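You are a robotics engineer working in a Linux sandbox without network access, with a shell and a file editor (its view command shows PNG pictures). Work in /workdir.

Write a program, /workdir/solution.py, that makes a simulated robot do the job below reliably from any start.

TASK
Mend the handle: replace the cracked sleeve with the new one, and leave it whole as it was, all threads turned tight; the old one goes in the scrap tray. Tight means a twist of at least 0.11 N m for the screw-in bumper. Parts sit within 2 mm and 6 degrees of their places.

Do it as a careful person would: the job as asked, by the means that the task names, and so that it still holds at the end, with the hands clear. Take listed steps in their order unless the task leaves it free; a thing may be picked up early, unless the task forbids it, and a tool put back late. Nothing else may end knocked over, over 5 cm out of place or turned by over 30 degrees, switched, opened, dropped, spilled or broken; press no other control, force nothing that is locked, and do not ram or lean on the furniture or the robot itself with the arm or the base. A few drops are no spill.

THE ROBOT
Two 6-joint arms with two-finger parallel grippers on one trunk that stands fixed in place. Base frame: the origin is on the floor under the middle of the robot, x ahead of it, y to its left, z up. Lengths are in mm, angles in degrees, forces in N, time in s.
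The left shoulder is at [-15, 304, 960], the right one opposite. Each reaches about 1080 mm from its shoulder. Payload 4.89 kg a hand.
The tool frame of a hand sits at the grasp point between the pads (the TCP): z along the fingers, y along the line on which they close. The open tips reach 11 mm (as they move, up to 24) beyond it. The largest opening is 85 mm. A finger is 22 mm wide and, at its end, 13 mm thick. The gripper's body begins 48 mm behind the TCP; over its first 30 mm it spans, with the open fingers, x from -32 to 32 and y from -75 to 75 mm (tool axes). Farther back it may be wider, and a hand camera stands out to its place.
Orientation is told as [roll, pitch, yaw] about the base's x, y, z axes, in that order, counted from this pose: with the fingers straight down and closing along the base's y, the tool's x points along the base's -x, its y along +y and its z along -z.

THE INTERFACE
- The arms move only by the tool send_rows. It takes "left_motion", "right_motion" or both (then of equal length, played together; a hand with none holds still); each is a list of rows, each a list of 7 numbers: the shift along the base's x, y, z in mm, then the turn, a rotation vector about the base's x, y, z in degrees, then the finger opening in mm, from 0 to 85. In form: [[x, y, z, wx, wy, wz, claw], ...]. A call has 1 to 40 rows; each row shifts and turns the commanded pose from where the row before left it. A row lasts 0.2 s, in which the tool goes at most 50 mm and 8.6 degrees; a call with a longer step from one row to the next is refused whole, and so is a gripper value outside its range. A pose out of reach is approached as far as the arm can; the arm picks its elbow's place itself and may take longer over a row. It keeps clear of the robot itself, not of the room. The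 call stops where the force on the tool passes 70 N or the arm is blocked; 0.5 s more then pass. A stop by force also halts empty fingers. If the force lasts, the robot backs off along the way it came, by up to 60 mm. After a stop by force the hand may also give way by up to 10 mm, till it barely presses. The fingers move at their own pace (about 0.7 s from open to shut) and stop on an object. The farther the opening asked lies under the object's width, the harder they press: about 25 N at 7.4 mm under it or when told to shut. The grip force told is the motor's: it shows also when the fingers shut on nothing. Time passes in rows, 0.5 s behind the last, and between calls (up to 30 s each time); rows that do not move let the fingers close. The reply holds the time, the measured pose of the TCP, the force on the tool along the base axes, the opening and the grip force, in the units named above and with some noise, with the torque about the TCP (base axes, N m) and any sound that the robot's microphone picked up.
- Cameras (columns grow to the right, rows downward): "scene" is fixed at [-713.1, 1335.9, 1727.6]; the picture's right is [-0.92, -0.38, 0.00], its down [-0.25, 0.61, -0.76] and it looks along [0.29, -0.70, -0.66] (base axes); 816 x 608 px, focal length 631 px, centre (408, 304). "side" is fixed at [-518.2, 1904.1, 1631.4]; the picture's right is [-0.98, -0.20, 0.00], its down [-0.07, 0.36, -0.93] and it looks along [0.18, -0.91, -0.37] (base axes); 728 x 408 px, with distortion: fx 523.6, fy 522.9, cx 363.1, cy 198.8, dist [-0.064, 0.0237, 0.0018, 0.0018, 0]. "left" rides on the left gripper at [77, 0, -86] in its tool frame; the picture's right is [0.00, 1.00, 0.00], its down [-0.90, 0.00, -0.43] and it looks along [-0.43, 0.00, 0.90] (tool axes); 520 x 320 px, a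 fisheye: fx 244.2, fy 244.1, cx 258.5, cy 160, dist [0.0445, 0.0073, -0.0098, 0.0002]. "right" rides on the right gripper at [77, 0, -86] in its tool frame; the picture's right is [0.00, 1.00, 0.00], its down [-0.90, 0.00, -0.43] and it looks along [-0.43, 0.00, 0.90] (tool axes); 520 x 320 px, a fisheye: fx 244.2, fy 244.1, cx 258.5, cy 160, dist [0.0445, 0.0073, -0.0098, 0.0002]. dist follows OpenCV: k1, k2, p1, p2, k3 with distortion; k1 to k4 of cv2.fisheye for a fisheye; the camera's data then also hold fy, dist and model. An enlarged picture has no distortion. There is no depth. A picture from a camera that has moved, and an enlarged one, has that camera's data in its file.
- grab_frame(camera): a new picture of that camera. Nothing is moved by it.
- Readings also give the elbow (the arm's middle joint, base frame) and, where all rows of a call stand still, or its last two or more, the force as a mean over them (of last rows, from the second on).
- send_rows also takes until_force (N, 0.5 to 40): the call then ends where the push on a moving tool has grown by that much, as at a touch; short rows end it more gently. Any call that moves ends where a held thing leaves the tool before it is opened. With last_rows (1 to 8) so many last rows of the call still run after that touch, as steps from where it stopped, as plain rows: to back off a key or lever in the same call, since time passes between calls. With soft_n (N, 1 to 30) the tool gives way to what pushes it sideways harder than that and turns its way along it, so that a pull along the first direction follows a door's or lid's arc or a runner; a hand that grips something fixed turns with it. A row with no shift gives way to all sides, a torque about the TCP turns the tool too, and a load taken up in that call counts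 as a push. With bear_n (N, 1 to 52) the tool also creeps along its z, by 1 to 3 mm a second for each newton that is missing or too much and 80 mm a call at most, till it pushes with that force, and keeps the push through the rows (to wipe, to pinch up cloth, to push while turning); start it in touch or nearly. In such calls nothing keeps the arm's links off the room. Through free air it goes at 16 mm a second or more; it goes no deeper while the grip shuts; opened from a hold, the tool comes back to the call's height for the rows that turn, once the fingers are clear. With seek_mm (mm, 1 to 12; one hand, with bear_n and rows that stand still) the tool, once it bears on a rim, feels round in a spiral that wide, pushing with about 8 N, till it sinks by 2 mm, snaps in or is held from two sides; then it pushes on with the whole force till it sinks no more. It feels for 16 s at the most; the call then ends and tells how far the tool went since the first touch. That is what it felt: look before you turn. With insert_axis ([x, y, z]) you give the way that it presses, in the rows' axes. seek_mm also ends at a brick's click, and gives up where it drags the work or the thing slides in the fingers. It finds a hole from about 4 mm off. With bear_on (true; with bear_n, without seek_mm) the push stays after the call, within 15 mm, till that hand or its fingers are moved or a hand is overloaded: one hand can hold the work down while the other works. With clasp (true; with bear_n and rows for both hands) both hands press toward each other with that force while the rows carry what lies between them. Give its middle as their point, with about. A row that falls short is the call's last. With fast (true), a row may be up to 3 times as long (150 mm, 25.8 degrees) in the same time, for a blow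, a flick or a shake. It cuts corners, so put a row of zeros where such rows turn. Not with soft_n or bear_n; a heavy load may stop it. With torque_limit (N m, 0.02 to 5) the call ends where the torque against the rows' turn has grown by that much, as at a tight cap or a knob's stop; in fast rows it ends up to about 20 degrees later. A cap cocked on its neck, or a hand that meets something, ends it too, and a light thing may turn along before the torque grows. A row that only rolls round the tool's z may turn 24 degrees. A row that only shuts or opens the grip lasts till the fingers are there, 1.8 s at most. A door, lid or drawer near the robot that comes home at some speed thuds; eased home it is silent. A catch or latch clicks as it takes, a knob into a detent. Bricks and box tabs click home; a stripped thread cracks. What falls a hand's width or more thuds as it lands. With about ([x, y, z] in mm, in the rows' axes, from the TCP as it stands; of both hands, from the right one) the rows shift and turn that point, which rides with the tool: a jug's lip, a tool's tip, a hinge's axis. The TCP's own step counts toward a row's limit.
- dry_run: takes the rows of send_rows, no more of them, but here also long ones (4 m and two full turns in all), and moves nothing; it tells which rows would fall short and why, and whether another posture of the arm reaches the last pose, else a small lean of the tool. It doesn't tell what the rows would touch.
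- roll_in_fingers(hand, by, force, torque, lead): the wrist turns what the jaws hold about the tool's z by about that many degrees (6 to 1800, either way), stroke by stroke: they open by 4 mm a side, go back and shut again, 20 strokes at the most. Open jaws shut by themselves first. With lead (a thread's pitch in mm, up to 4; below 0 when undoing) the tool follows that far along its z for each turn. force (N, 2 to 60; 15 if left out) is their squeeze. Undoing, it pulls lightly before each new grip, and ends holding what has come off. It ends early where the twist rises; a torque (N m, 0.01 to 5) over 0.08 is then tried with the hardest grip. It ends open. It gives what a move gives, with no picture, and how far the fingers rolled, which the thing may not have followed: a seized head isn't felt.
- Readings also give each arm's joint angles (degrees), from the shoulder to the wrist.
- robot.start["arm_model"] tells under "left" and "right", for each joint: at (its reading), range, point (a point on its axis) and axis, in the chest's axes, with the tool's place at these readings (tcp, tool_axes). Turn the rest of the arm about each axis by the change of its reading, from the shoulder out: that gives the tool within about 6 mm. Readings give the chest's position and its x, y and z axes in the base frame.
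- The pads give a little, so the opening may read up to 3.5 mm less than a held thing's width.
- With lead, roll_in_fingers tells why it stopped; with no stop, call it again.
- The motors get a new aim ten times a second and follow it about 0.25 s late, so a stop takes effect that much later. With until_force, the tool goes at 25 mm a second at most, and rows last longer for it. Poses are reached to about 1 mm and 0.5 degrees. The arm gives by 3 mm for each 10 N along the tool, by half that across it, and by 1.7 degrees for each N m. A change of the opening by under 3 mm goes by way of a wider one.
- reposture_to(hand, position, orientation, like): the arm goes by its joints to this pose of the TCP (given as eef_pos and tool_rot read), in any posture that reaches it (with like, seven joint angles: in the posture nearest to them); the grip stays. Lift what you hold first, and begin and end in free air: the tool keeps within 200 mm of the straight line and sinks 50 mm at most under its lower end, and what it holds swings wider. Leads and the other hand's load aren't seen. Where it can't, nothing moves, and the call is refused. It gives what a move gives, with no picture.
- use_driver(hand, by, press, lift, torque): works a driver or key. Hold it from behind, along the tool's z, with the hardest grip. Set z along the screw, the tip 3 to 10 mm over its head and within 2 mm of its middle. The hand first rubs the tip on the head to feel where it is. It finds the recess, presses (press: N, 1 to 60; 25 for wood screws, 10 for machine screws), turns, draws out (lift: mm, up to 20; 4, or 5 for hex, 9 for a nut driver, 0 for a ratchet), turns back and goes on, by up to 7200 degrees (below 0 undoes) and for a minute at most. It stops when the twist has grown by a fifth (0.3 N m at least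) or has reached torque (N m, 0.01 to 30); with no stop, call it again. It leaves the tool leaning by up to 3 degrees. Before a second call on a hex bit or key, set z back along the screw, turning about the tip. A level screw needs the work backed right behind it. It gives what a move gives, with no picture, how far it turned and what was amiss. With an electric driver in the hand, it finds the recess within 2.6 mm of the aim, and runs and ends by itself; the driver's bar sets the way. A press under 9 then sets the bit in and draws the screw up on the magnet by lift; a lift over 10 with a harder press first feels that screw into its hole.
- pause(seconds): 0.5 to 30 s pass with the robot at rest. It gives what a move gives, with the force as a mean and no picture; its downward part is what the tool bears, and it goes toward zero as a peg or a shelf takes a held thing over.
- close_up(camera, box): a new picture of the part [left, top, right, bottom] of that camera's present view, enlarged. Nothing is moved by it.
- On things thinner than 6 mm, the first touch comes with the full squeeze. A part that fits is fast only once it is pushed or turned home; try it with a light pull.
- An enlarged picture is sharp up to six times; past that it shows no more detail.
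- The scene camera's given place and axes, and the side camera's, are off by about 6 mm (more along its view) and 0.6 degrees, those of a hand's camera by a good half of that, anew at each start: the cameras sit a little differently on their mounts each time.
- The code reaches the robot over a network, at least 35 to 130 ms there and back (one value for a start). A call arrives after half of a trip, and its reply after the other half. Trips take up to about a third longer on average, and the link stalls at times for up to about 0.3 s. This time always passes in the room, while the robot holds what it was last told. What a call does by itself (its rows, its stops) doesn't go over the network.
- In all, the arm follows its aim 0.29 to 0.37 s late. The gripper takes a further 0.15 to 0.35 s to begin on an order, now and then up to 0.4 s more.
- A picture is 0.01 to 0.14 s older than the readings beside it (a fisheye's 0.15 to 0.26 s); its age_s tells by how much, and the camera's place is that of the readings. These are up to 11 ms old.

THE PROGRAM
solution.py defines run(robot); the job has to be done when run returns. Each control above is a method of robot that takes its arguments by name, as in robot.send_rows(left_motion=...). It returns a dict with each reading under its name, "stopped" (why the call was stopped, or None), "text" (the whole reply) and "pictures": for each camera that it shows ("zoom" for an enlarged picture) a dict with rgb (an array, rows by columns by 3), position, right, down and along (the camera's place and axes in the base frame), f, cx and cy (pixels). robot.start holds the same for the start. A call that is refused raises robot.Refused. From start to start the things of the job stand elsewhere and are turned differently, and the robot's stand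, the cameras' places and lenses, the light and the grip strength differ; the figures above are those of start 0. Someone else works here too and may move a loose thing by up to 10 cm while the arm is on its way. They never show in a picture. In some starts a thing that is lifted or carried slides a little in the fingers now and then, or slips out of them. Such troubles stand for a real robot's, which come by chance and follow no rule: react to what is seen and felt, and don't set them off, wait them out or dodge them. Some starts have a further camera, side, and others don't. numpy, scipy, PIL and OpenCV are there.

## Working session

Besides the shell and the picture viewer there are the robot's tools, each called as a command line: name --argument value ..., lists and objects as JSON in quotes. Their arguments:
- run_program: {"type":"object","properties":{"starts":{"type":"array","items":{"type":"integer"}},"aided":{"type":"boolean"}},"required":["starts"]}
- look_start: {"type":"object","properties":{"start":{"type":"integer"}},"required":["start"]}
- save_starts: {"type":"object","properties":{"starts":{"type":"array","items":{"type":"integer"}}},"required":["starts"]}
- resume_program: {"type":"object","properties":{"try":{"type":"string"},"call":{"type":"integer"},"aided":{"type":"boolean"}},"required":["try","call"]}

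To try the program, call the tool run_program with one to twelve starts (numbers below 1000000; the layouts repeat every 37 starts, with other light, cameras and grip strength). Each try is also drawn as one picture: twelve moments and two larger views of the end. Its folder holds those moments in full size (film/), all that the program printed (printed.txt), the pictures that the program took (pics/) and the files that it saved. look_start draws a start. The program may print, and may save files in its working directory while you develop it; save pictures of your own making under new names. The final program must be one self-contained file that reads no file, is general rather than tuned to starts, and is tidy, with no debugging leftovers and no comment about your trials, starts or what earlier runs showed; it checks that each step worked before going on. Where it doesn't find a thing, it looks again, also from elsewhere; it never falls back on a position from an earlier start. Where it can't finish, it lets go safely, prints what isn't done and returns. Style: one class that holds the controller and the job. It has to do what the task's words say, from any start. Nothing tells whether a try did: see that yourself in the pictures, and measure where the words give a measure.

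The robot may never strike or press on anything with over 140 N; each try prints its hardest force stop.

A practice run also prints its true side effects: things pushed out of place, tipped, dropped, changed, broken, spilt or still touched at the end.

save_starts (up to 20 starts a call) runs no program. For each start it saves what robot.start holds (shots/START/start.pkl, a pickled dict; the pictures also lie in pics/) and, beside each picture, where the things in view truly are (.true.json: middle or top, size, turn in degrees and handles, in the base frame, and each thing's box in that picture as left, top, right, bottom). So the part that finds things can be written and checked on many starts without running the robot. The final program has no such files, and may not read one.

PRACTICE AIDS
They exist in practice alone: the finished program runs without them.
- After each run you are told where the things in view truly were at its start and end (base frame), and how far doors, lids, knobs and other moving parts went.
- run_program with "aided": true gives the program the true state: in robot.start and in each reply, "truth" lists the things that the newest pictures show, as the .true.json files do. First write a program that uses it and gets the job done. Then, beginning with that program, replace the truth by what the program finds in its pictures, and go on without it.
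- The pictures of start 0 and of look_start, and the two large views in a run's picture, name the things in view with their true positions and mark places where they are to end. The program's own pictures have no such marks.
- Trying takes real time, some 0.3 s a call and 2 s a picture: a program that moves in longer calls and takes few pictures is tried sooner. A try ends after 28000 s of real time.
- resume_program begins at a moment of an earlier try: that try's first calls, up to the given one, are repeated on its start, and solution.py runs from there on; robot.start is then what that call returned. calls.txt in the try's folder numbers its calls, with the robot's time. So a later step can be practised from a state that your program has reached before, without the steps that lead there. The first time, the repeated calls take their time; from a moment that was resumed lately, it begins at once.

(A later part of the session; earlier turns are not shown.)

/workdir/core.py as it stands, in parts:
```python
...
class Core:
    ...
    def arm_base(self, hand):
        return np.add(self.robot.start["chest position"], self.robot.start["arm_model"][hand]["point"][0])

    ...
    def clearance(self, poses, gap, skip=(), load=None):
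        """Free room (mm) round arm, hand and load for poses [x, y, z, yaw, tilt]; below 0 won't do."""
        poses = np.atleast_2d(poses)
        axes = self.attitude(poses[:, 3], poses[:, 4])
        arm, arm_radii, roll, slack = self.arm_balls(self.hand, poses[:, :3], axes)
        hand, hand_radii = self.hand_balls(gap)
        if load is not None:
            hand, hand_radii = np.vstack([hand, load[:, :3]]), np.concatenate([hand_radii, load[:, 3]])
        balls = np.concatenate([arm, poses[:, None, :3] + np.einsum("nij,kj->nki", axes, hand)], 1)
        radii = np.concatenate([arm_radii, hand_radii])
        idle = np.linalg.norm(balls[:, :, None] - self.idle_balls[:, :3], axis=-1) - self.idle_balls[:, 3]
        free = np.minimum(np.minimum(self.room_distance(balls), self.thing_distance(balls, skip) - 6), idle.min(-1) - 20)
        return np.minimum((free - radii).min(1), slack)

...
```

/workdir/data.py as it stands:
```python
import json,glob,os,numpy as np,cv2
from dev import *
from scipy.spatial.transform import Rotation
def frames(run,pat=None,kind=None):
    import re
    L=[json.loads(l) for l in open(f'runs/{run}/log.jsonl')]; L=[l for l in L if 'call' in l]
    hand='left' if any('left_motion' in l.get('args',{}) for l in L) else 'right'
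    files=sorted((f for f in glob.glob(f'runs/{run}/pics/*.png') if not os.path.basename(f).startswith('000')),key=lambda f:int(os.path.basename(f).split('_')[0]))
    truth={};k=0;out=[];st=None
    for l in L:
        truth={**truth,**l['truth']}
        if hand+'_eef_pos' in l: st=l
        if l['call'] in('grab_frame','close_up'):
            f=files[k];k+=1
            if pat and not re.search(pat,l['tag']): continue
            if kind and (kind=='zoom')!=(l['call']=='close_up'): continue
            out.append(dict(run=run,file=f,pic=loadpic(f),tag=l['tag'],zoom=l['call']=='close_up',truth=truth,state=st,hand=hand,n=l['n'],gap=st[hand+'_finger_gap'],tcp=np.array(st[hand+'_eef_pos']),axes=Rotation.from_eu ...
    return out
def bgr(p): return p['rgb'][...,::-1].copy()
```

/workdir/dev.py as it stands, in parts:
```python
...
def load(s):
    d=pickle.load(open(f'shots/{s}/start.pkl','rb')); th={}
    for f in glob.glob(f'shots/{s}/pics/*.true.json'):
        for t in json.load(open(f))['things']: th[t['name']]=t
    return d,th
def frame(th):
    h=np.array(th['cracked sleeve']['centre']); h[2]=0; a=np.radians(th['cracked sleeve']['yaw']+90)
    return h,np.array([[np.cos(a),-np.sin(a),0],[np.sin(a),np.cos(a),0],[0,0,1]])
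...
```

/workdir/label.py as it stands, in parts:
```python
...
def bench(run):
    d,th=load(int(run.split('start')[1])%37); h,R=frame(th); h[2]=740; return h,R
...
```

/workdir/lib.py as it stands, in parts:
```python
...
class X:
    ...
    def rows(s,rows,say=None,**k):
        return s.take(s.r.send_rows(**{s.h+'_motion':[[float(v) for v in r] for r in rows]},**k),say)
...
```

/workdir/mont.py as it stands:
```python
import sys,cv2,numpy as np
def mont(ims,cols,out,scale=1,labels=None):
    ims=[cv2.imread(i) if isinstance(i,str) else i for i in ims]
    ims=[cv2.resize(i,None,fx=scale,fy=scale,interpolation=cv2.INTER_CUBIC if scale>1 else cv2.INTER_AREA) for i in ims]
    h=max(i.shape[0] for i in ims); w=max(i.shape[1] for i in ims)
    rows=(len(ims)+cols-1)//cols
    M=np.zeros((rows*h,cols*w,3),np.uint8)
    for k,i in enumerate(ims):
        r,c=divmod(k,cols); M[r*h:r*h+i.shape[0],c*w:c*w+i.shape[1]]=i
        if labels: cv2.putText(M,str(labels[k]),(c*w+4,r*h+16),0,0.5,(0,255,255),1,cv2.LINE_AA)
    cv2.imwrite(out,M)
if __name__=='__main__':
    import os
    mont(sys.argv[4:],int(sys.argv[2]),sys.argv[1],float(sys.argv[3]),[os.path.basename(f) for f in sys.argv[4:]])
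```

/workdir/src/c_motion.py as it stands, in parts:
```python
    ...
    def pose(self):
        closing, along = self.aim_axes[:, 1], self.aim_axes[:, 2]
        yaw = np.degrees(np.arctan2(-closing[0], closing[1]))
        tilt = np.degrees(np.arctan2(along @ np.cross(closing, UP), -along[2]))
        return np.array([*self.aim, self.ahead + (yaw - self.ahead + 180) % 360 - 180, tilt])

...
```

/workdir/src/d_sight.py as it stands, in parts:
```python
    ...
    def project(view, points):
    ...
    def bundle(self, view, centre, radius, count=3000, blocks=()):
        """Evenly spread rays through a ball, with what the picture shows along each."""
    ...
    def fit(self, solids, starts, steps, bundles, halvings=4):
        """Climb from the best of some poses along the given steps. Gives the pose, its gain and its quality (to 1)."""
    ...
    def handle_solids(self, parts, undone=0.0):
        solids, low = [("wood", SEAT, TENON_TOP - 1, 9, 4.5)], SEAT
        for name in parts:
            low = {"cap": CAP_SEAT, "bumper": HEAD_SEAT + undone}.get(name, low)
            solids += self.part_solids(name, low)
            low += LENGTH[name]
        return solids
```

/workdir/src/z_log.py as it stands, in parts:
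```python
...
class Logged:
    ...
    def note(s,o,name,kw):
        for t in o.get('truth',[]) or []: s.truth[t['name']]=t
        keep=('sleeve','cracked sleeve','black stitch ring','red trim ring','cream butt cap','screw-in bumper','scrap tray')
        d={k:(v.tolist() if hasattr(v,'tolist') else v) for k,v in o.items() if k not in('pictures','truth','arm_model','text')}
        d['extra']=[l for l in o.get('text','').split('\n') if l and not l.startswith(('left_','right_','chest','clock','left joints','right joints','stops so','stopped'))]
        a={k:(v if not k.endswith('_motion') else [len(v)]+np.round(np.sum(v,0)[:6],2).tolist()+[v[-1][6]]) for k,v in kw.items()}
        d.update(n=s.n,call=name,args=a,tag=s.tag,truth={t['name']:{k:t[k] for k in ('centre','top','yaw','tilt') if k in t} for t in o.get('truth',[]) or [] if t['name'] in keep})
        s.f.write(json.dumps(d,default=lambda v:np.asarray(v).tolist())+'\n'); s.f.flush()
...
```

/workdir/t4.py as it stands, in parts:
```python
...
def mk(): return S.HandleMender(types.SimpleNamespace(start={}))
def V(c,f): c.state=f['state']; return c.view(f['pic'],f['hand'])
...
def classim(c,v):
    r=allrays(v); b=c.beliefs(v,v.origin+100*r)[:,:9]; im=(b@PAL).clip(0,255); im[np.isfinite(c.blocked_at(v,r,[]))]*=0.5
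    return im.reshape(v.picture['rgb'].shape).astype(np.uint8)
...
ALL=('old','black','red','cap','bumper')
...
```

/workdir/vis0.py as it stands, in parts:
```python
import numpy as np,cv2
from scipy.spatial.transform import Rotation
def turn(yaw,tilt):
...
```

View /workdir/v/a.png

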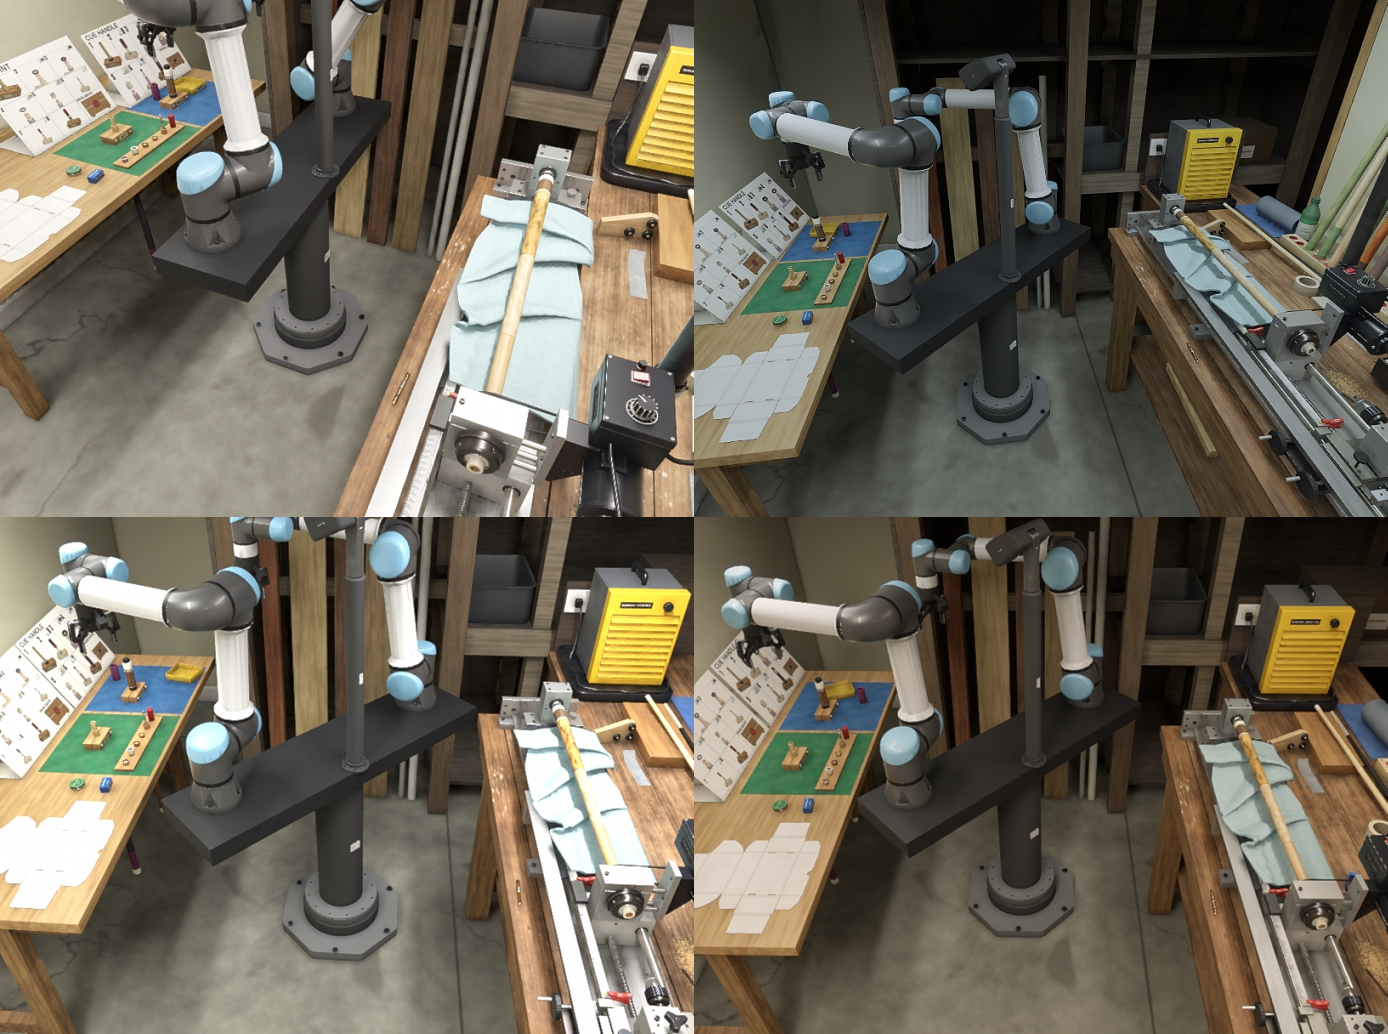

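View /workdir/v/b.png

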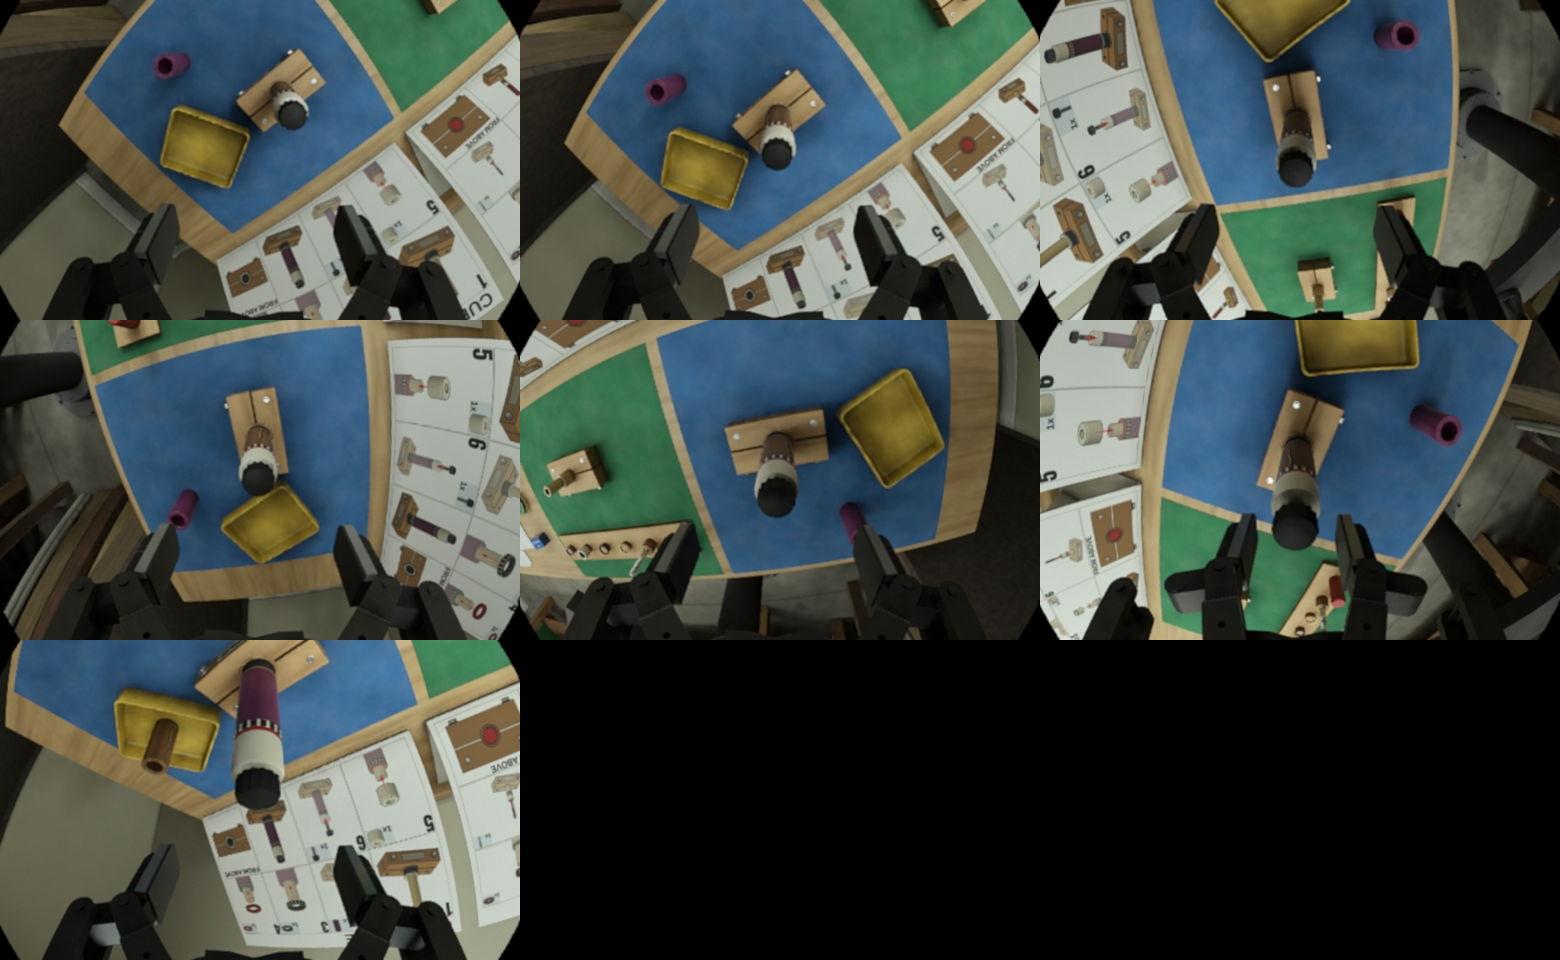

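```bash
cd /workdir && cat > t5.py <<'EOF'
from t4 import *
from scipy.optimize import least_squares
def calib(c,fs,h0,n=2,verbose=False):
    sol=c.handle_solids(ALL); h=h0.copy(); ref=np.array([0,0,125.])
    for it in range(n):
        seen=[]
        for f in fs:
            v=V(c,f); t0=time.time(); b=c.bundle(v,h+[0,0,110],62,6000)
            r=c.fit(sol,[*h,0,0],[[2,0,0,0,0],[0,2,0,0,0]],[b],3); seen.append((f,c.project(v,r.pose[:3]+ref)))
            if verbose: print('   ',f['tag'],(r.pose[:3]-h0)@f['axes'],round(r.quality,2),round(time.time()-t0,2))
        def res(p):
            c.camera_error=p[2:]; out=[p[2:]/[2,2,3,.25,.25,.25]]
            for f,uv in seen:
                v=V(c,f); out.append((np.array(c.project(v,np.r_[p[:2],740]+ref))-uv)/0.5)
            return np.concatenate(out)
        s=least_squares(res,np.r_[h[:2],c.camera_error]); h[:2]=s.x[:2]; res(s.x)
    return h,s
if __name__=='__main__':
  import pickle; E={}
  for run in ['015_start%d'%s for s in(1,3,4,6,7,8,9,10,11,12)]:
    c=mk(); h0,Rb=bench(run); fs=frames(run,'^overview|calib','f')
    h,s=calib(c,fs,h0,2,run.endswith('start1')); print(run,h-h0,c.camera_error,'rms px',np.round(np.sqrt(np.mean(s.fun[6:]**2))*.5,2)); E[run]=c.camera_error
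  pickle.dump(E,open('camerr.pkl','wb'))
EOF
time python t5.py
```

```text
    overview [ 0.5 -1.5 -0. ] 0.59 0.09
    calib [ 2.25 -1.5  -0.  ] 0.6 0.16
    calib [ 2.05  1.45 -0.  ] 0.3 0.11
    calib [ 1.89  0.21 -0.01] 0.59 0.11
    calib [ 1.7   1.55 -0.  ] 0.52 0.1
    overview [-0.78 -1.25 -0.  ] 0.63 0.1
    calib [ 0.97 -2.   -0.  ] 0.66 0.1
    calib [0.39 1.34 0.  ] 0.35 0.1
    calib [ 0.01 -0.53  0.  ] 0.65 0.09
    calib [-0.22  0.45  0.  ] 0.59 0.1
015_start1 [-0.43 -0.99  0.  ] [ 0.35 -0.64 -7.   -0.04  0.09 -0.1 ] rms px 0.6
015_start3 [ 1.94 -0.86  0.  ] [ 2.39  2.79 -0.89 -0.22  0.26 -0.08] rms px 0.82
015_start4 [-0.13  0.52  0.  ] [-0.72  4.65 -6.7  -0.17  0.08 -0.21] rms px 0.56
015_start6 [ 1.33 -0.28  0.  ] [-0.49  0.6  -2.09 -0.06 -0.06  0.04] rms px 0.64
015_start7 [ 0.21 -0.88  0.  ] [ 2.16  1.69 -0.08 -0.05  0.18 -0.09] rms px 0.18
015_start8 [ 0.52 -0.29  0.  ] [-0.38 -0.25 -1.39  0.05 -0.05  0.05] rms px 0.54
015_start9 [-0.4 -0.4  0. ] [ 3.65  1.24 -2.55  0.02  0.22 -0.1 ] rms px 0.5
015_start10 [ 1.01 -0.45  0.  ] [ 0.41  2.15 -4.02 -0.14 -0.    0.15] rms px 0.78
015_start11 [ 0.75 -0.7   0.  ] [-2.35  0.44 -0.41 -0.09 -0.19  0.03] rms px 0.28
015_start12 [ 0.38 -0.3   0.  ] [ 0.4  -0.43 -3.92 -0.09 -0.03  0.17] rms px 0.61
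real	0m24.738s
user	0m23.754s
sys	0m1.022s
```

```bash
cd /workdir && cat > t6.py <<'EOF'
from t4 import *
ims=[]
for run in('015_start1','015_start3'):
    c=mk(); h0,Rb=bench(run); fs=frames(run,'^overview|calib','f'); sol=c.handle_solids(ALL)
    for f in fs:
        v=V(c,f); b=c.bundle(v,h0+[0,0,110],62,6000); r=c.fit(sol,[*h0,0,0],[[2,0,0,0,0],[0,2,0,0,0]],[b],3)
        # synthetic zoom
        u,w=c.project(v,h0+[0,0,120]); K=4; S_=40
        M=np.array([[K,0,-(u-S_)*K],[0,K,-(w-S_)*K]],float)
        im=cv2.warpAffine(bgr(f['pic']),M,(2*S_*K,2*S_*K),flags=cv2.INTER_LINEAR); im=(255*(im/255.)**0.6).astype(np.uint8)
        ci=cv2.warpAffine(classim(c,v),M,(2*S_*K,2*S_*K),flags=cv2.INTER_NEAREST)
        for I in (im,ci):
          for z,rad in((160,11.5),(158,12.7),(142.5,15.5),(120,15.5),(110,15.5),(46,15.5)):
            a=np.linspace(0,6.28,24); uu,ww=c.project(v,r.pose[:3]+np.c_[rad*np.cos(a),rad*np.sin(a),0*a+z])
            for x,y in zip(uu,ww): cv2.circle(I,(int(round((x-u+S_)*K)),int(round((y-w+S_)*K))),1,(0,255,0),-1)
        ims.append((im,ci))
mont([i[0] for i in ims[:5]]+[i[1] for i in ims[:5]]+[i[0] for i in ims[5:]]+[i[1] for i in ims[5:]],5,'v/a.png')
EOF
python t6.py
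```

```text
(no output)
```

View /workdir/v/a.png

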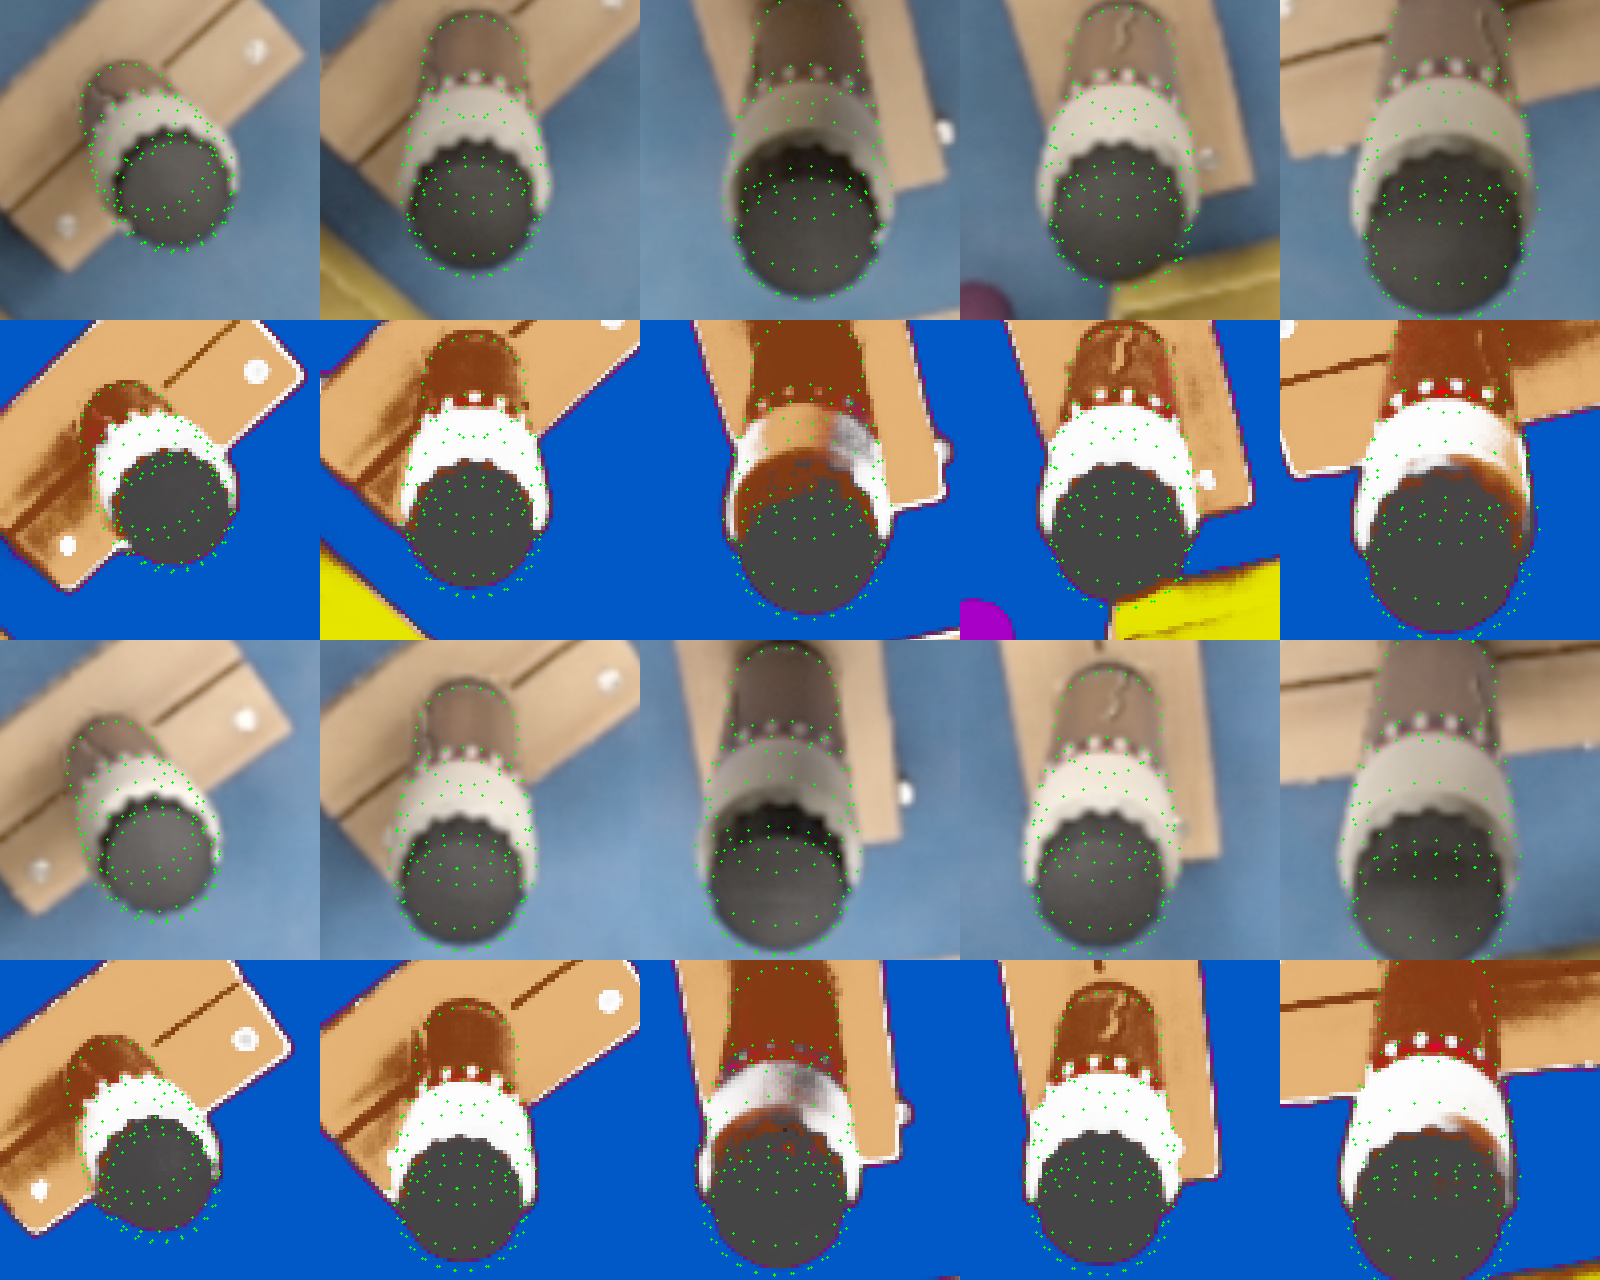

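```bash
cd /workdir && cat > t7.py <<'EOF'
from t4 import *
for run in ['015_start%d'%s for s in(1,3,4,6,9,10,12)]:
    L=[json.loads(l) for l in open(f'runs/{run}/log.jsonl')]; L=[l for l in L if 'call' in l]
    hand='left' if any('left_motion' in l.get('args',{}) for l in L) else 'right'; h0,_=bench(run); rows=[]; prev=None
    for l in L:
        m=l['args'].get(hand+'_motion')
        if not m: continue
        R=Rotation.from_euler('xyz',l[hand+'_tool_rot'],degrees=True).as_matrix()@np.diag([-1,1,-1.]); e=(np.array(l[hand+'_eef_pos'])-h0)@R; F=np.array(l[hand+'_contact_force'])@R; T=np.array(l[hand+'_wrist_torque'])@R
        if l['tag'].startswith('stroke') and m[-1]==17: rows.append((l['tag'][6:],abs(m[6])>1,prev[:2],e[:2],F[:2],T[2]))
        prev=e
    print(run)
    for r in rows[:6]: print('   ',*r[:5],round(r[5],3))
EOF
python t7.py
```

```text
015_start1
    0 False [-1.28 -0.92] [-1.25 -1.08] [0.22 0.82] -0.0
    0 True [-1.25 -1.08] [-0.45  0.7 ] [-0.09  0.27] 0.01
    1 False [ 0.05 -1.19] [ 0.04 -0.67] [-0.08  0.53] 0.02
    1 True [ 0.04 -0.67] [-0.69  0.34] [0.51 3.87] -0.0
    2 False [ 0.09 -1.31] [ 0.38 -0.79] [1.53 3.98] 0.01
    2 True [ 0.38 -0.79] [-0.6  -0.32] [-0.04 -0.67] -0.02
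015_start3
    0 False [0.05 0.59] [-0.04  0.53] [-0.46 -0.22] -0.03
    0 True [-0.04  0.53] [ 1.43 -1.15] [2.46 2.  ] 0.04
    1 False [0.32 1.14] [0.23 0.79] [ 0.32 -0.26] -0.0
    1 True [0.23 0.79] [ 1.95 -0.67] [0.19 2.52] -0.0
    2 False [0.59 0.81] [0.88 0.67] [ 0.37 -0.98] 0.02
    2 True [0.88 0.67] [1.73 0.08] [1.49 1.76] 0.01
015_start4
    0 False [ 0.63 -1.24] [ 0.71 -1.19] [-0.31  0.87] 0.01
    0 True [ 0.71 -1.19] [ 0.42 -0.73] [-3.48  2.2 ] 0.03
    1 False [1.09 0.99] [-0.58 -0.54] [-0.58 -1.9 ] 0.02
    1 True [-0.58 -0.54] [ 0.49 -0.18] [-1.46  0.45] 0.02
    2 False [0.05 0.27] [-0.2  -1.32] [-2.06 -4.84] 0.02
    2 True [-0.2  -1.32] [ 0.45 -0.62] [-2.87  1.2 ] -0.01
015_start6
    0 False [-0.74  0.81] [-0.81 -0.07] [ 0.8  -0.08] 0.01
    0 True [-0.81 -0.07] [-0.16 -0.09] [-1.49 -2.25] -0.01
    1 False [-1.61 -0.15] [-0.16 -0.01] [ 0.82 -3.03] 0.0
    1 True [-0.16 -0.01] [-0.7   0.25] [ 0.67 -0.61] 0.01
    2 False [ 0.32 -0.77] [ 0.44 -1.35] [ 0.09 -0.94] 0.01
    2 True [ 0.44 -1.35] [ 1.22 -0.88] [-2.49 -1.9 ] 0.05
015_start9
    0 False [-0.99 -0.88] [-0.93 -1.63] [ 0.72 -0.36] 0.04
    0 True [-0.93 -1.63] [-0.56 -1.14] [-2.91 -0.06] 0.03
    1 False [-0.34  0.64] [-0.22 -0.54] [ 0.64 -3.08] 0.02
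    1 True [-0.22 -0.54] [ 0.07 -1.86] [-3.66 -0.69] -0.03
    2 False [-1.46 -0.28] [-1.16 -0.14] [-0.29 -2.61] 0.05
    2 True [-1.16 -0.14] [-1.65 -0.63] [-4.56 -0.25] 0.02
015_start10
    0 False [-0.95  0.22] [-0.64  0.02] [ 0.26 -0.68] -0.1
    0 True [-0.64  0.02] [-0.82 -1.12] [0.24 0.85] 0.0
    1 False [ 0.8 -1.9] [ 0.71 -1.29] [ 0.14 -0.02] 0.01
    1 True [ 0.71 -1.29] [ 0.82 -0.42] [0.68 2.43] 0.03
    2 False [ 0.96 -0.68] [1.28 0.07] [0.22 0.54] -0.03
    2 True [1.28 0.07] [2.53 0.41] [1.86 2.37] 0.0
015_start12
    0 False [-1.88 -0.31] [-1.88 -0.31] [-0.29 -0.57] 0.02
    0 True [-1.88 -0.31] [-1.07  0.77] [ 1.4  -1.84] -0.01
    1 False [-1.81  1.21] [-1.77  1.12] [ 0.12 -0.27] -0.0
    1 True [-1.77  1.12] [-0.98 -0.71] [-0.51 -4.04] -0.03
    2 False [-1.58 -0.2 ] [-1.4  -0.34] [ 3.52 -0.26] -0.0
    2 True [-1.4  -0.34] [ 0.66 -0.58] [ 2.63 -3.05] 0.04
```

```bash
cd /workdir && cat > t8.py <<'EOF'
from t4 import *
ims=[]
for run in('015_start9','015_start3','015_start12'):
    c=mk(); h0,Rb=bench(run)
    for f in frames(run,'side','zoom'):
        v=V(c,f); im=bgr(f['pic']); im=(255*(im/255.)**0.6).astype(np.uint8); K=1.0
        print(im.shape)
        for z,rad in((160,3),(160,11.5),(158,12.7),(145,12.7),(145,14),(142.5,15.5),(120,15.5),(116,15.5),(110,15.5),(46,15.5),(30,15.5)):
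            a=np.linspace(0,6.28,40); uu,ww=c.project(v,h0+np.c_[rad*np.cos(a),rad*np.sin(a),0*a+z])
            for x,y in zip(uu,ww): cv2.circle(im,(int(round(x)),int(round(y))),1,(0,255,0),-1)
        ims.append(im)
mont(ims,3,'v/a.png')
EOF
python t8.py
```

```text
(520, 520, 3)
(520, 520, 3)
(520, 520, 3)
```

View /workdir/v/a.png

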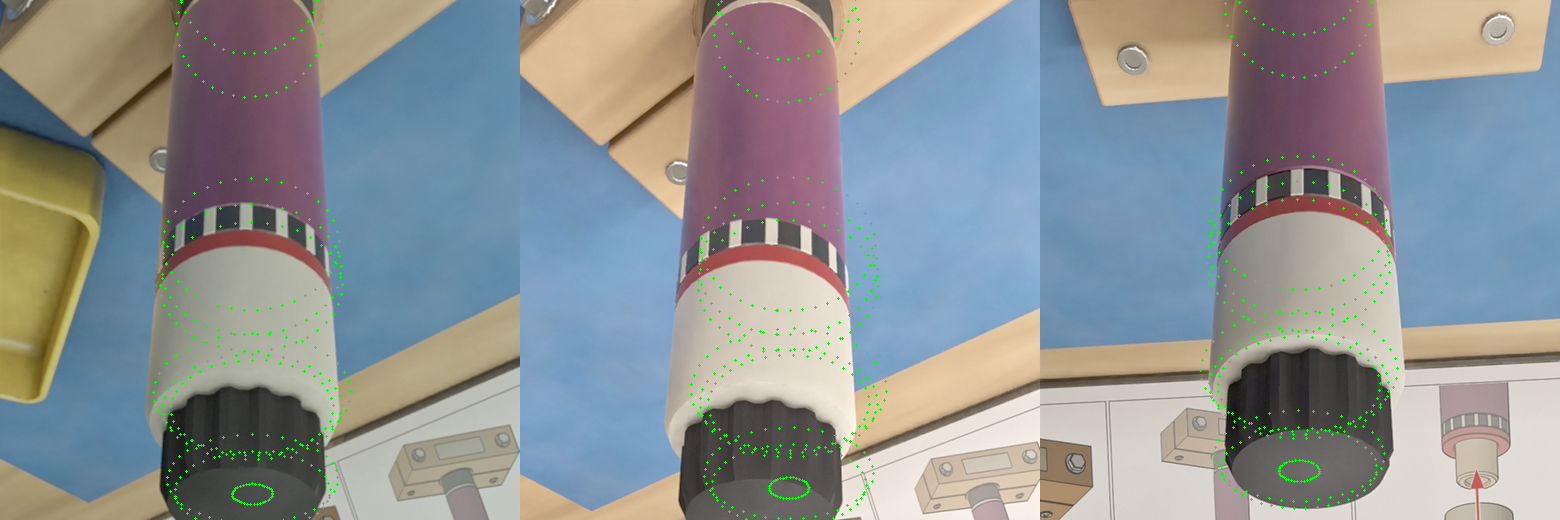

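```bash
cd /workdir
python - <<'EOF'
from dev import *
Z=[];out=[]
for s in range(37):
    d,th=load(s); h,R=frame(th); t=th['scrap tray']; tp=np.array(t.get('top',t.get('centre')))
    Z.append((th['cracked sleeve']['centre'][2],th['sleeve']['centre'][2]))
    out.append('%d:h%s/%d s%s t%s %s'%(s,h[:2].round().astype(int).tolist(),th['cracked sleeve']['yaw']+90,((np.array(th['sleeve']['centre'])-h)@R)[:2].round().astype(int).tolist(),((tp-h)@R)[:2].round().astype(int).tolist(),len(d['pictures'])))
print(np.min(Z,0),np.max(Z,0)); print('; '.join(out))
EOF
grep -h -o '"say": "SLID[^"]*' runs/015_*/log.jsonl runs/014_*/log.jsonl | cut -c9-; python - <<'EOF'
import json
L=[json.loads(l) for l in open('/workdir/runs/015_start9/log.jsonl')]
for c in('grab_frame','close_up'): print(c,[k for k in next(l for l in L if l.get('call')==c)])
EOF
```

```text
[818. 772.] [818. 772.]
0:h[733, -310]/0 s[91, -3] t[30, -140] 4; 1:h[844, 264]/45 s[-83, -95] t[30, -140] 4; 2:h[783, -310]/0 s[143, -46] t[-86, -88] 4; 3:h[808, 370]/45 s[20, -225] t[-165, -60] 4; 4:h[808, 299]/45 s[55, -83] t[-150, 1] 4; 5:h[773, 334]/45 s[-88, 64] t[-107, -158] 4; 6:h[733, -360]/0 s[-95, -75] t[30, -140] 4; 7:h[879, 299]/45 s[116, -119] t[-156, -160] 4; 8:h[879, 299]/45 s[-105, 68] t[-89, -153] 4; 9:h[773, 334]/45 s[-126, -82] t[-9, -144] 4; 10:h[808, 370]/45 s[-106, -100] t[30, -140] 4; 11:h[808, 370]/45 s[-180, -108] t[30, -140] 4; 12:h[683, -360]/0 s[130, 55] t[-162, -96] 4; 13:h[773, 334]/45 s[-135, -179] t[90, -45] 4; 14:h[683, -360]/0 s[-118, -62] t[30, -140] 4; 15:h[879, 299]/45 s[-83, -186] t[-142, -52] 4; 16:h[844, 264]/45 s[-130, 82] t[-30, -162] 4; 17:h[808, 370]/45 s[-146, 33] t[-64, -147] 4; 18:h[737, 370]/45 s[-125, -107] t[-28, -142] 4; 19:h[808, 299]/45 s[-93, -26] t[-14, -147] 4; 20:h[844, 264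]/45 s[-93, 9] t[-74, -155] 4; 21:h[808, 370]/45 s[-94, -2] t[30, -140] 4; 22:h[844, 334]/45 s[-106, -153] t[30, -139] 4; 23:h[733, -360]/0 s[-140, 38] t[-8, -139] 4; 24:h[773, 334]/45 s[77, -90] t[-112, 20] 4; 25:h[844, 264]/45 s[-172, -211] t[-95, -104] 4; 26:h[773, 334]/45 s[-85, -212] t[-110, -8] 4; 27:h[733, -360]/0 s[-134, -141] t[-150, -7] 4; 28:h[844, 264]/45 s[105, -62] t[-30, -158] 4; 29:h[808, 370]/45 s[-121, -183] t[-144, -25] 4; 30:h[844, 264]/45 s[-66, -136] t[30, -140] 4; 31:h[733, -360]/0 s[47, 125] t[-15, -151] 4; 32:h[683, -360]/0 s[-119, -67] t[-7, -119] 4; 33:h[844, 264]/45 s[-153, 49] t[30, -140] 4; 34:h[737, 370]/45 s[88, -44] t[-120, -107] 4; 35:h[844, 264]/45 s[-118, -28] t[-66, -185] 4; 36:h[844, 334]/45 s[-105, -56] t[30, -139] 4
SLID old lift cracked sleeve [0.6, -2.3, -1.5] 0
SLID park cream butt cap [0.3, 1.3, 2.3] 0
SLID old lift cracked sleeve [-0.0, 0.2, 24.9] 1
SLID old lift cracked sleeve [-2.0, 0.6, -1.8] 1
grab_frame ['stopped', 'taken', 'extra', 'n', 'call', 'args', 'tag', 'truth']
close_up ['stopped', '3.79 times; it has an f, cx and cy of its own', 'extra', 'n', 'call', 'args', 'tag', 'truth']
```

```bash
cd /workdir && mkdir -p old && cp src/*.py old/ && grep -h -o '"stopped": "[^"]*' runs/01[0-5]_*/log.jsonl | sed 's/[-0-9.]\+/#/g' | cut -c12-260 | sort | uniq -c | sort -rn | head -14; cat > src/a_head.py <<'EOF'
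"""Replaces the cracked sleeve of a clamped handle.

Lengths are in mm, angles in degrees. A thing's pose is [x, y, z, heading, lean], a hand's is
[x, y, z, yaw, tilt]. A shape is a list of solids: boxes (colour, low corner, high corner) and
tubes (colour, low end, high end, radius, bore). A pile is a tuple of part names, lowest first.
"""
import itertools
from types import SimpleNamespace

import numpy as np
from scipy.ndimage import map_coordinates, maximum_filter, uniform_filter
from scipy.optimize import least_squares
from scipy.sparse.csgraph import dijkstra
from scipy.spatial.transform import Rotation

UP = np.array([0.0, 0.0, 1.0])
FINGERS_DOWN = np.diag([-1.0, 1.0, -1.0])
X, Y, Z, HEADING, LEAN = np.eye(5)
TILTS = np.arange(-60, 61, 5)

STACK = ("black", "red", "cap", "bumper")
MENDED = ("new", *STACK)
NAME = {"old": "cracked sleeve", "new": "new sleeve", "black": "stitch ring", "red": "trim ring",
        "cap": "butt cap", "bumper": "bumper"}
COLOUR = {"old": "brown", "new": "purple", "black": "stitch", "red": "red", "cap": "cream", "bumper": "black"}
LENGTH = {"old": 64, "new": 64, "black": 6, "red": 4, "cap": 25, "bumper": 15}
SCREW, THREAD, PITCH = 36, 9.5, 1.5

# The bench's frame has its origin on the mat under the handle, x toward the leaflet and y to the left.
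BENCH_HEIGHT = 740.0
SEAT, CAP_SEAT, TENON_TOP, HEAD_SEAT = 46, 120, 139, 145
BENCH = [("blue", (-222, -242, -1), (155, 120, 0)), ("green", (-222, 135, -1), (155, 480, 0)),
         ("wood", (-235, -338, -20), (175, 135, -1))]
CLAMP = [("wood", (-30, -56, 0), (30, 56, 30)), ("any", (-37, -50, 8), (-30, 50, 22))]
TRAY = [("yellow", (-49, -59, 0), (49, 59, 4)),
        ("yellow", (-50, -60, 0), (-47, 60, 28)), ("yellow", (47, -60, 0), (50, 60, 28)),
        ("yellow", (-50, -60, 0), (50, -57, 28)), ("yellow", (-50, 57, 0), (50, 60, 28))]

# A tone is (log R/G, log B/G, log brightness). The palette has means and spreads relative to the blue mat.
MAT_TONE = np.array([-0.44, 0.31, 4.45])
PALETTE = [("blue", (0.01, 0.00, -0.08), (0.07, 0.05, 0.35)),
           ("green", (-0.13, -0.65, 0.05), (0.07, 0.06, 0.30)),
           ("wood", (0.64, -0.68, 0.25), (0.055, 0.07, 0.27)),
           ("yellow", (0.64, -1.18, 0.05), (0.06, 0.16, 0.33)),
           ("purple", (0.97, 0.00, -0.40), (0.15, 0.11, 0.35)),
           ("purple", (1.25, 0.15, -1.50), (0.20, 0.13, 0.50)),
           ("brown", (0.76, -0.66, -0.48), (0.06, 0.13, 0.30)),
           ("brown", (0.77, -0.95, -1.60), (0.08, 0.25, 0.45)),
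           ("cream", (0.48, -0.43, 0.42), (0.04, 0.04, 0.27)),
           ("cream", (0.55, -0.57, -0.20), (0.05, 0.08, 0.25)),
           ("black", (0.45, -0.36, -1.00), (0.06, 0.05, 0.45)),
           ("black", (0.55, -0.60, -1.80), (0.08, 0.12, 0.40)),
           ("red", (1.35, -0.38, -0.40), (0.22, 0.09, 0.35))]
COLOURS = ["blue", "green", "wood", "yellow", "purple", "brown", "cream", "black", "red", "stitch", "any"]


class HandleMender:
    class Mishap(Exception):
        """A step went wrong; the job goes on after a new look."""

    class Stuck(Exception):
        """The job can't go on."""

    def __init__(self, robot):
        self.robot = robot
        self.state = robot.start
        self.hand = None
        self.gap = 85
        self.camera_error = np.zeros(6)
        self.things = {}
        self.load = None
        self.fitted, self.undone, self.tight = ("old", *STACK), 0.0, False
EOF
cat > src/b_geo.py <<'EOF'

    # ---- shapes
    @staticmethod
    def frame(heading, lean=0.0):
        angles = np.stack(np.broadcast_arrays(-np.asarray(lean, float), np.asarray(heading, float)), -1)
        return Rotation.from_euler("yz", angles, degrees=True).as_matrix()

    def local(self, points, pose):
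        return (np.asarray(points, float) - pose[:3]) @ self.frame(*pose[3:])

    def on_bench(self, points):
        return np.asarray(points, float) @ self.frame(*self.bench[3:]).T + self.bench[:3]

    def note(self, key, shape, pose):
        self.things[key] = SimpleNamespace(shape=shape, pose=np.array(pose, float))

    @staticmethod
    def part_shape(name, low):
        high, colour = low + LENGTH[name], COLOUR[name]
        if name == "cap":
            return [(colour, low, high - 2, 15.5, 9.5), (colour, high - 6, high, 14.2, 5.7)]
        if name == "bumper":
            return [(colour, low, high - 3, 12.4, 0), (colour, low, high, 11, 0), ("any", low - SCREW, low, 4, 0)]
        return [(colour, low, high, 15.5, 9.5)]

    @staticmethod
    def length(pile):
        """The length of a pile's body; a bumper counts only where it is alone."""
        return sum(LENGTH[name] for name in pile if name != "bumper") or LENGTH["bumper"]

    def pile_shape(self, pile, standing=False):
        """A pile about the middle of its body. Where it stands, the screw's tip props the bumper up."""
        shape = []
        low = foot = -self.length(pile) / 2
        for name in pile:
            shape += self.part_shape(name, max(low, foot + SCREW) if standing and name == "bumper" else low)
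            low += LENGTH[name]
        return shape

    def handle_shape(self, parts, undone=0.0):
        shape, low = [("any", 30, SEAT, 15.5, 0), ("wood", SEAT, TENON_TOP - 1, 9, 4.5)], SEAT
        for name in parts:
            low = {"cap": CAP_SEAT, "bumper": HEAD_SEAT + undone}.get(name, low)
            shape += self.part_shape(name, low)
            low += LENGTH[name]
        return shape

    def rest_height(self, pile, lean):
        """How high the middle of a pile is over what it rests on."""
        cos, sin = np.cos(np.radians(lean)), abs(np.sin(np.radians(lean)))
        return max(max(-low * cos, -high * cos) + radius * sin
                   for _, low, high, radius, _ in self.pile_shape(pile, cos > 0.9))

    def in_tray(self, point):
        return "tray" in self.things and np.all(np.abs(self.local(point, self.things["tray"].pose)[:2]) < (47, 57))

    def floor_under(self, point):
        on_clamp = np.all(np.abs(self.local(point, self.bench)[:2]) < (30, 56))
        return BENCH_HEIGHT + (30 if on_clamp else 4 if self.in_tray(point) else 0)

    # ---- the arm and the room round it
    def attitude(self, yaw, tilt):
        return self.frame(yaw, tilt) @ FINGERS_DOWN

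    @staticmethod
    def tip_reach(gap):
        return 23.6 - 57 + np.sqrt(57 ** 2 - (gap / 2 - 6.2) ** 2)

    def tool(self, hand=None, state=None):
        hand, state = hand or self.hand, state or self.state
        turn = Rotation.from_euler("xyz", state[hand + "_tool_rot"], degrees=True)
        return np.array(state[hand + "_eef_pos"], float), turn.as_matrix() @ FINGERS_DOWN

    def arm_base(self, hand):
        return np.add(self.robot.start["chest position"], self.robot.start["arm_model"][hand]["point"][0])

    def arm_balls(self, hand, tcp, axes):
        """For N tool poses: centres and radii of balls round the links, and the slack to the arm's limits."""
        side = 1.0 if hand == "right" else -1.0
        base, along = self.arm_base(hand), axes[:, :, 2]
        wrist = tcp - 242 * along
        flat = (wrist - base)[:, :2]
        span = np.maximum(np.linalg.norm(flat, axis=1), 135)
        heading = np.arctan2(flat[:, 1], flat[:, 0]) - side * np.arcsin(134 / span)
        out = np.stack([np.cos(heading), np.sin(heading), 0 * heading], 1)
        across = side * np.cross(UP, out)
        link = side * np.cross(along, across)
        bend = np.linalg.norm(link, axis=1)
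        link /= np.maximum(bend, 1e-6)[:, None]
        knuckle = wrist - 100 * link
        forearm_end = knuckle - 134 * across
        chord = forearm_end - base
        length = np.linalg.norm(chord, axis=1)
        rise = np.arctan2(chord[:, 2], np.sum(chord * out, 1))
        rise += np.arccos(np.clip((425 ** 2 + length ** 2 - 392 ** 2) / (850 * length), -1, 1))
        elbow = base + 425 * (np.cos(rise)[:, None] * out + np.sin(rise)[:, None] * UP)
        roll = np.degrees(np.arctan2(-np.sum(axes[:, :, 1] * link, 1), -np.sum(axes[:, :, 0] * link, 1)))
        slack = np.min([800 - length, length - 200, 200 * (bend - 0.5), 3 * (168 - np.abs(roll))], 0)
        links = [(base + 138 * across, elbow + 138 * across, [58] * 6),
                 (elbow + 27 * across, elbow + 140 * across, [60] * 3),
                 (elbow + 7 * across, forearm_end + 7 * across, [64, 63, 58, 52, 46, 44, 46, 54, 64, 66, 66, 64]),
                 (forearm_end - 13 * across, knuckle, [48] * 4),
                 (knuckle - 20 * link, wrist + 10 * link, [48] * 4),
                 (wrist - 25 * along, tcp - 115 * along, [44] * 5)]
        centres = np.concatenate([np.linspace(a, b, len(radii), axis=1) for a, b, radii in links], 1)
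        return centres, np.concatenate([radii for _, _, radii in links]), slack

    def hand_balls(self, gap):
        """Rows of centre (in the tool's frame) and radius that cover fingers, body and camera."""
        tip, half = self.tip_reach(gap), gap / 2
        balls = [(x, s * (half + 6.5), tip - 6.5 - z, 6.5) for s in (-1, 1) for x in (-5.5, 5.5) for z in (0, 11, 22)]
        balls += [(x, s * (half + y), tip - z, 12) for s in (-1, 1) for x in (-7, 7) for y, z in ((14, 42), (24, 50))]
        balls += [(x, s * y, -66, 17) for s in (-1, 1) for x in (-16, 16) for y in (10, 35, 58)]
        balls += [(0, -22, -95, 40), (0, 22, -95, 40), (84, -10, -99, 22), (84, 10, -99, 22), (55, 0, -115, 24)]
        return np.array(balls)

    @staticmethod
    def box_distance(points, low, high):
        over = np.maximum(np.subtract(low, points), points - np.array(high))
        return np.linalg.norm(np.maximum(over, 0), axis=-1) + np.minimum(over.max(-1), 0)

    def room_distance(self, points):
        """Distance from rack post, rack, parts board, other clamp, leaflets and wall, less a berth for each."""
        q = self.local(points, self.bench)
        return np.min([self.box_distance(q, (-425, -900, -900), (-325, -220, 2000)) - 10,
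                       self.box_distance(q, (-2000, -900, -900), (-325, -295, 2000)) - 12,
                       self.box_distance(q, (-165, 155, -50), (-95, 485, 90)) - 5,
                       self.box_distance(q, (-10, 260, -50), (65, 380, 90)) - 5,
                       np.maximum((175 - q[..., 0]) * 0.866 + q[..., 2] * 0.5, q[..., 2] - 268) - 3,
                       380 - q[..., 0]], 0)

    def thing_distance(self, points, skip=()):
        """Distance from the things on the bench, the tray's floor aside."""
        gaps = np.full(points.shape[:-1], 200.0)
        near = points[..., 2] < BENCH_HEIGHT + 280
        for key, thing in self.things.items():
            if key not in skip:
                q = self.local(points[near], thing.pose)
                section = np.c_[np.hypot(q[:, 0], q[:, 1]), q[:, 2]]
                for _, low, high, *radii in thing.shape[key == "tray":]:
                    box = (section, (-99, low), (radii[0], high)) if radii else (q, low, high)
                    gaps[near] = np.minimum(gaps[near], self.box_distance(*box))
        return gaps

    def clearance(self, poses, gap, skip=()):
        """Free room round arm, hand and load at N poses; below 0 won't do."""
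        poses = np.atleast_2d(poses)
        axes = self.attitude(poses[:, 3], poses[:, 4])
        arm, arm_radii, slack = self.arm_balls(self.hand, poses[:, :3], axes)
        hand = self.hand_balls(gap)
        if self.load:
            ends = self.rest_height(self.load.pile, 0) - 10, self.rest_height(self.load.pile, 180) - 10
            axis = FINGERS_DOWN @ self.frame(0, self.load.lean)[:, 2]
            hand = np.vstack([hand, np.c_[self.load.offset + np.outer(np.linspace(-ends[0], ends[1], 4), axis), [16] * 4]])
        balls = np.concatenate([arm, poses[:, None, :3] + np.einsum("nij,kj->nki", axes, hand[:, :3])], 1)
        idle = cdist(balls.reshape(-1, 3), self.idle_balls[:, :3]) - self.idle_balls[:, 3]
        free = np.min([self.room_distance(balls), self.thing_distance(balls, skip) - 3,
                       balls[..., 2] - BENCH_HEIGHT, idle.min(1).reshape(len(poses), -1) - 20], 0)
        return np.minimum((free - np.r_[arm_radii, hand[:, 3]]).min(1), 4 * slack)

    def choose_arm(self):
        self.hand, idle = sorted(("left", "right"), key=lambda h: np.linalg.norm(self.arm_base(h) - self.bench[:3]))
        tcp, axes = self.tool(idle)
        arm, arm_radii, _ = self.arm_balls(idle, tcp[None], axes[None])
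        hand = self.hand_balls(85)[::3]
        self.idle_balls = np.vstack([np.c_[arm[0], arm_radii], np.c_[tcp + hand[:, :3] @ axes.T, hand[:, 3] + 10]])
        reach = self.bench[:3] - self.arm_base(self.hand)
        self.ahead = np.degrees(np.arctan2(reach[1], reach[0])) - (11 if self.hand == "right" else -11)
        self.aim, self.aim_axes = self.tool()
EOF
sed -i 's/^from scipy.spatial.transform import Rotation/from scipy.spatial.distance import cdist\nfrom scipy.spatial.transform import Rotation/' src/a_head.py
```

```text
     50 "stopped in row # (left hand): the force on the tool changed by as much as was asked; the commanded pose now lies on the row's line, as far along as the tool got
     30 "the twist at the wrist rose to the torque asked for
     28 "stopped in row # (right hand): the force on the tool changed by as much as was asked; the commanded pose now lies on the row's line, as far along as the tool got
     11 "stopped in row # (left hand): it sank and bears again, or is held from two sides; the commanded pose is now the measured one
     10 "stopped in row # (right hand): it sank and bears again, or is held from two sides; the commanded pose is now the measured one
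      5 "stopped in row # (right hand): the arm was blocked; the commanded pose is now the measured one
      5 "stopped in row # (left hand): the torque grew by the amount asked; the commanded pose is now the measured one
      3 "stopped in row # (right hand): the arm was blocked (forearm on something outside); the commanded pose is now the measured one
      1 "stopped in row # (right hand): the torque grew by the amount asked; the commanded pose is now the measured one
      1 "stopped in row # (left hand): the held thing left the tool; the commanded pose is now the measured one
```

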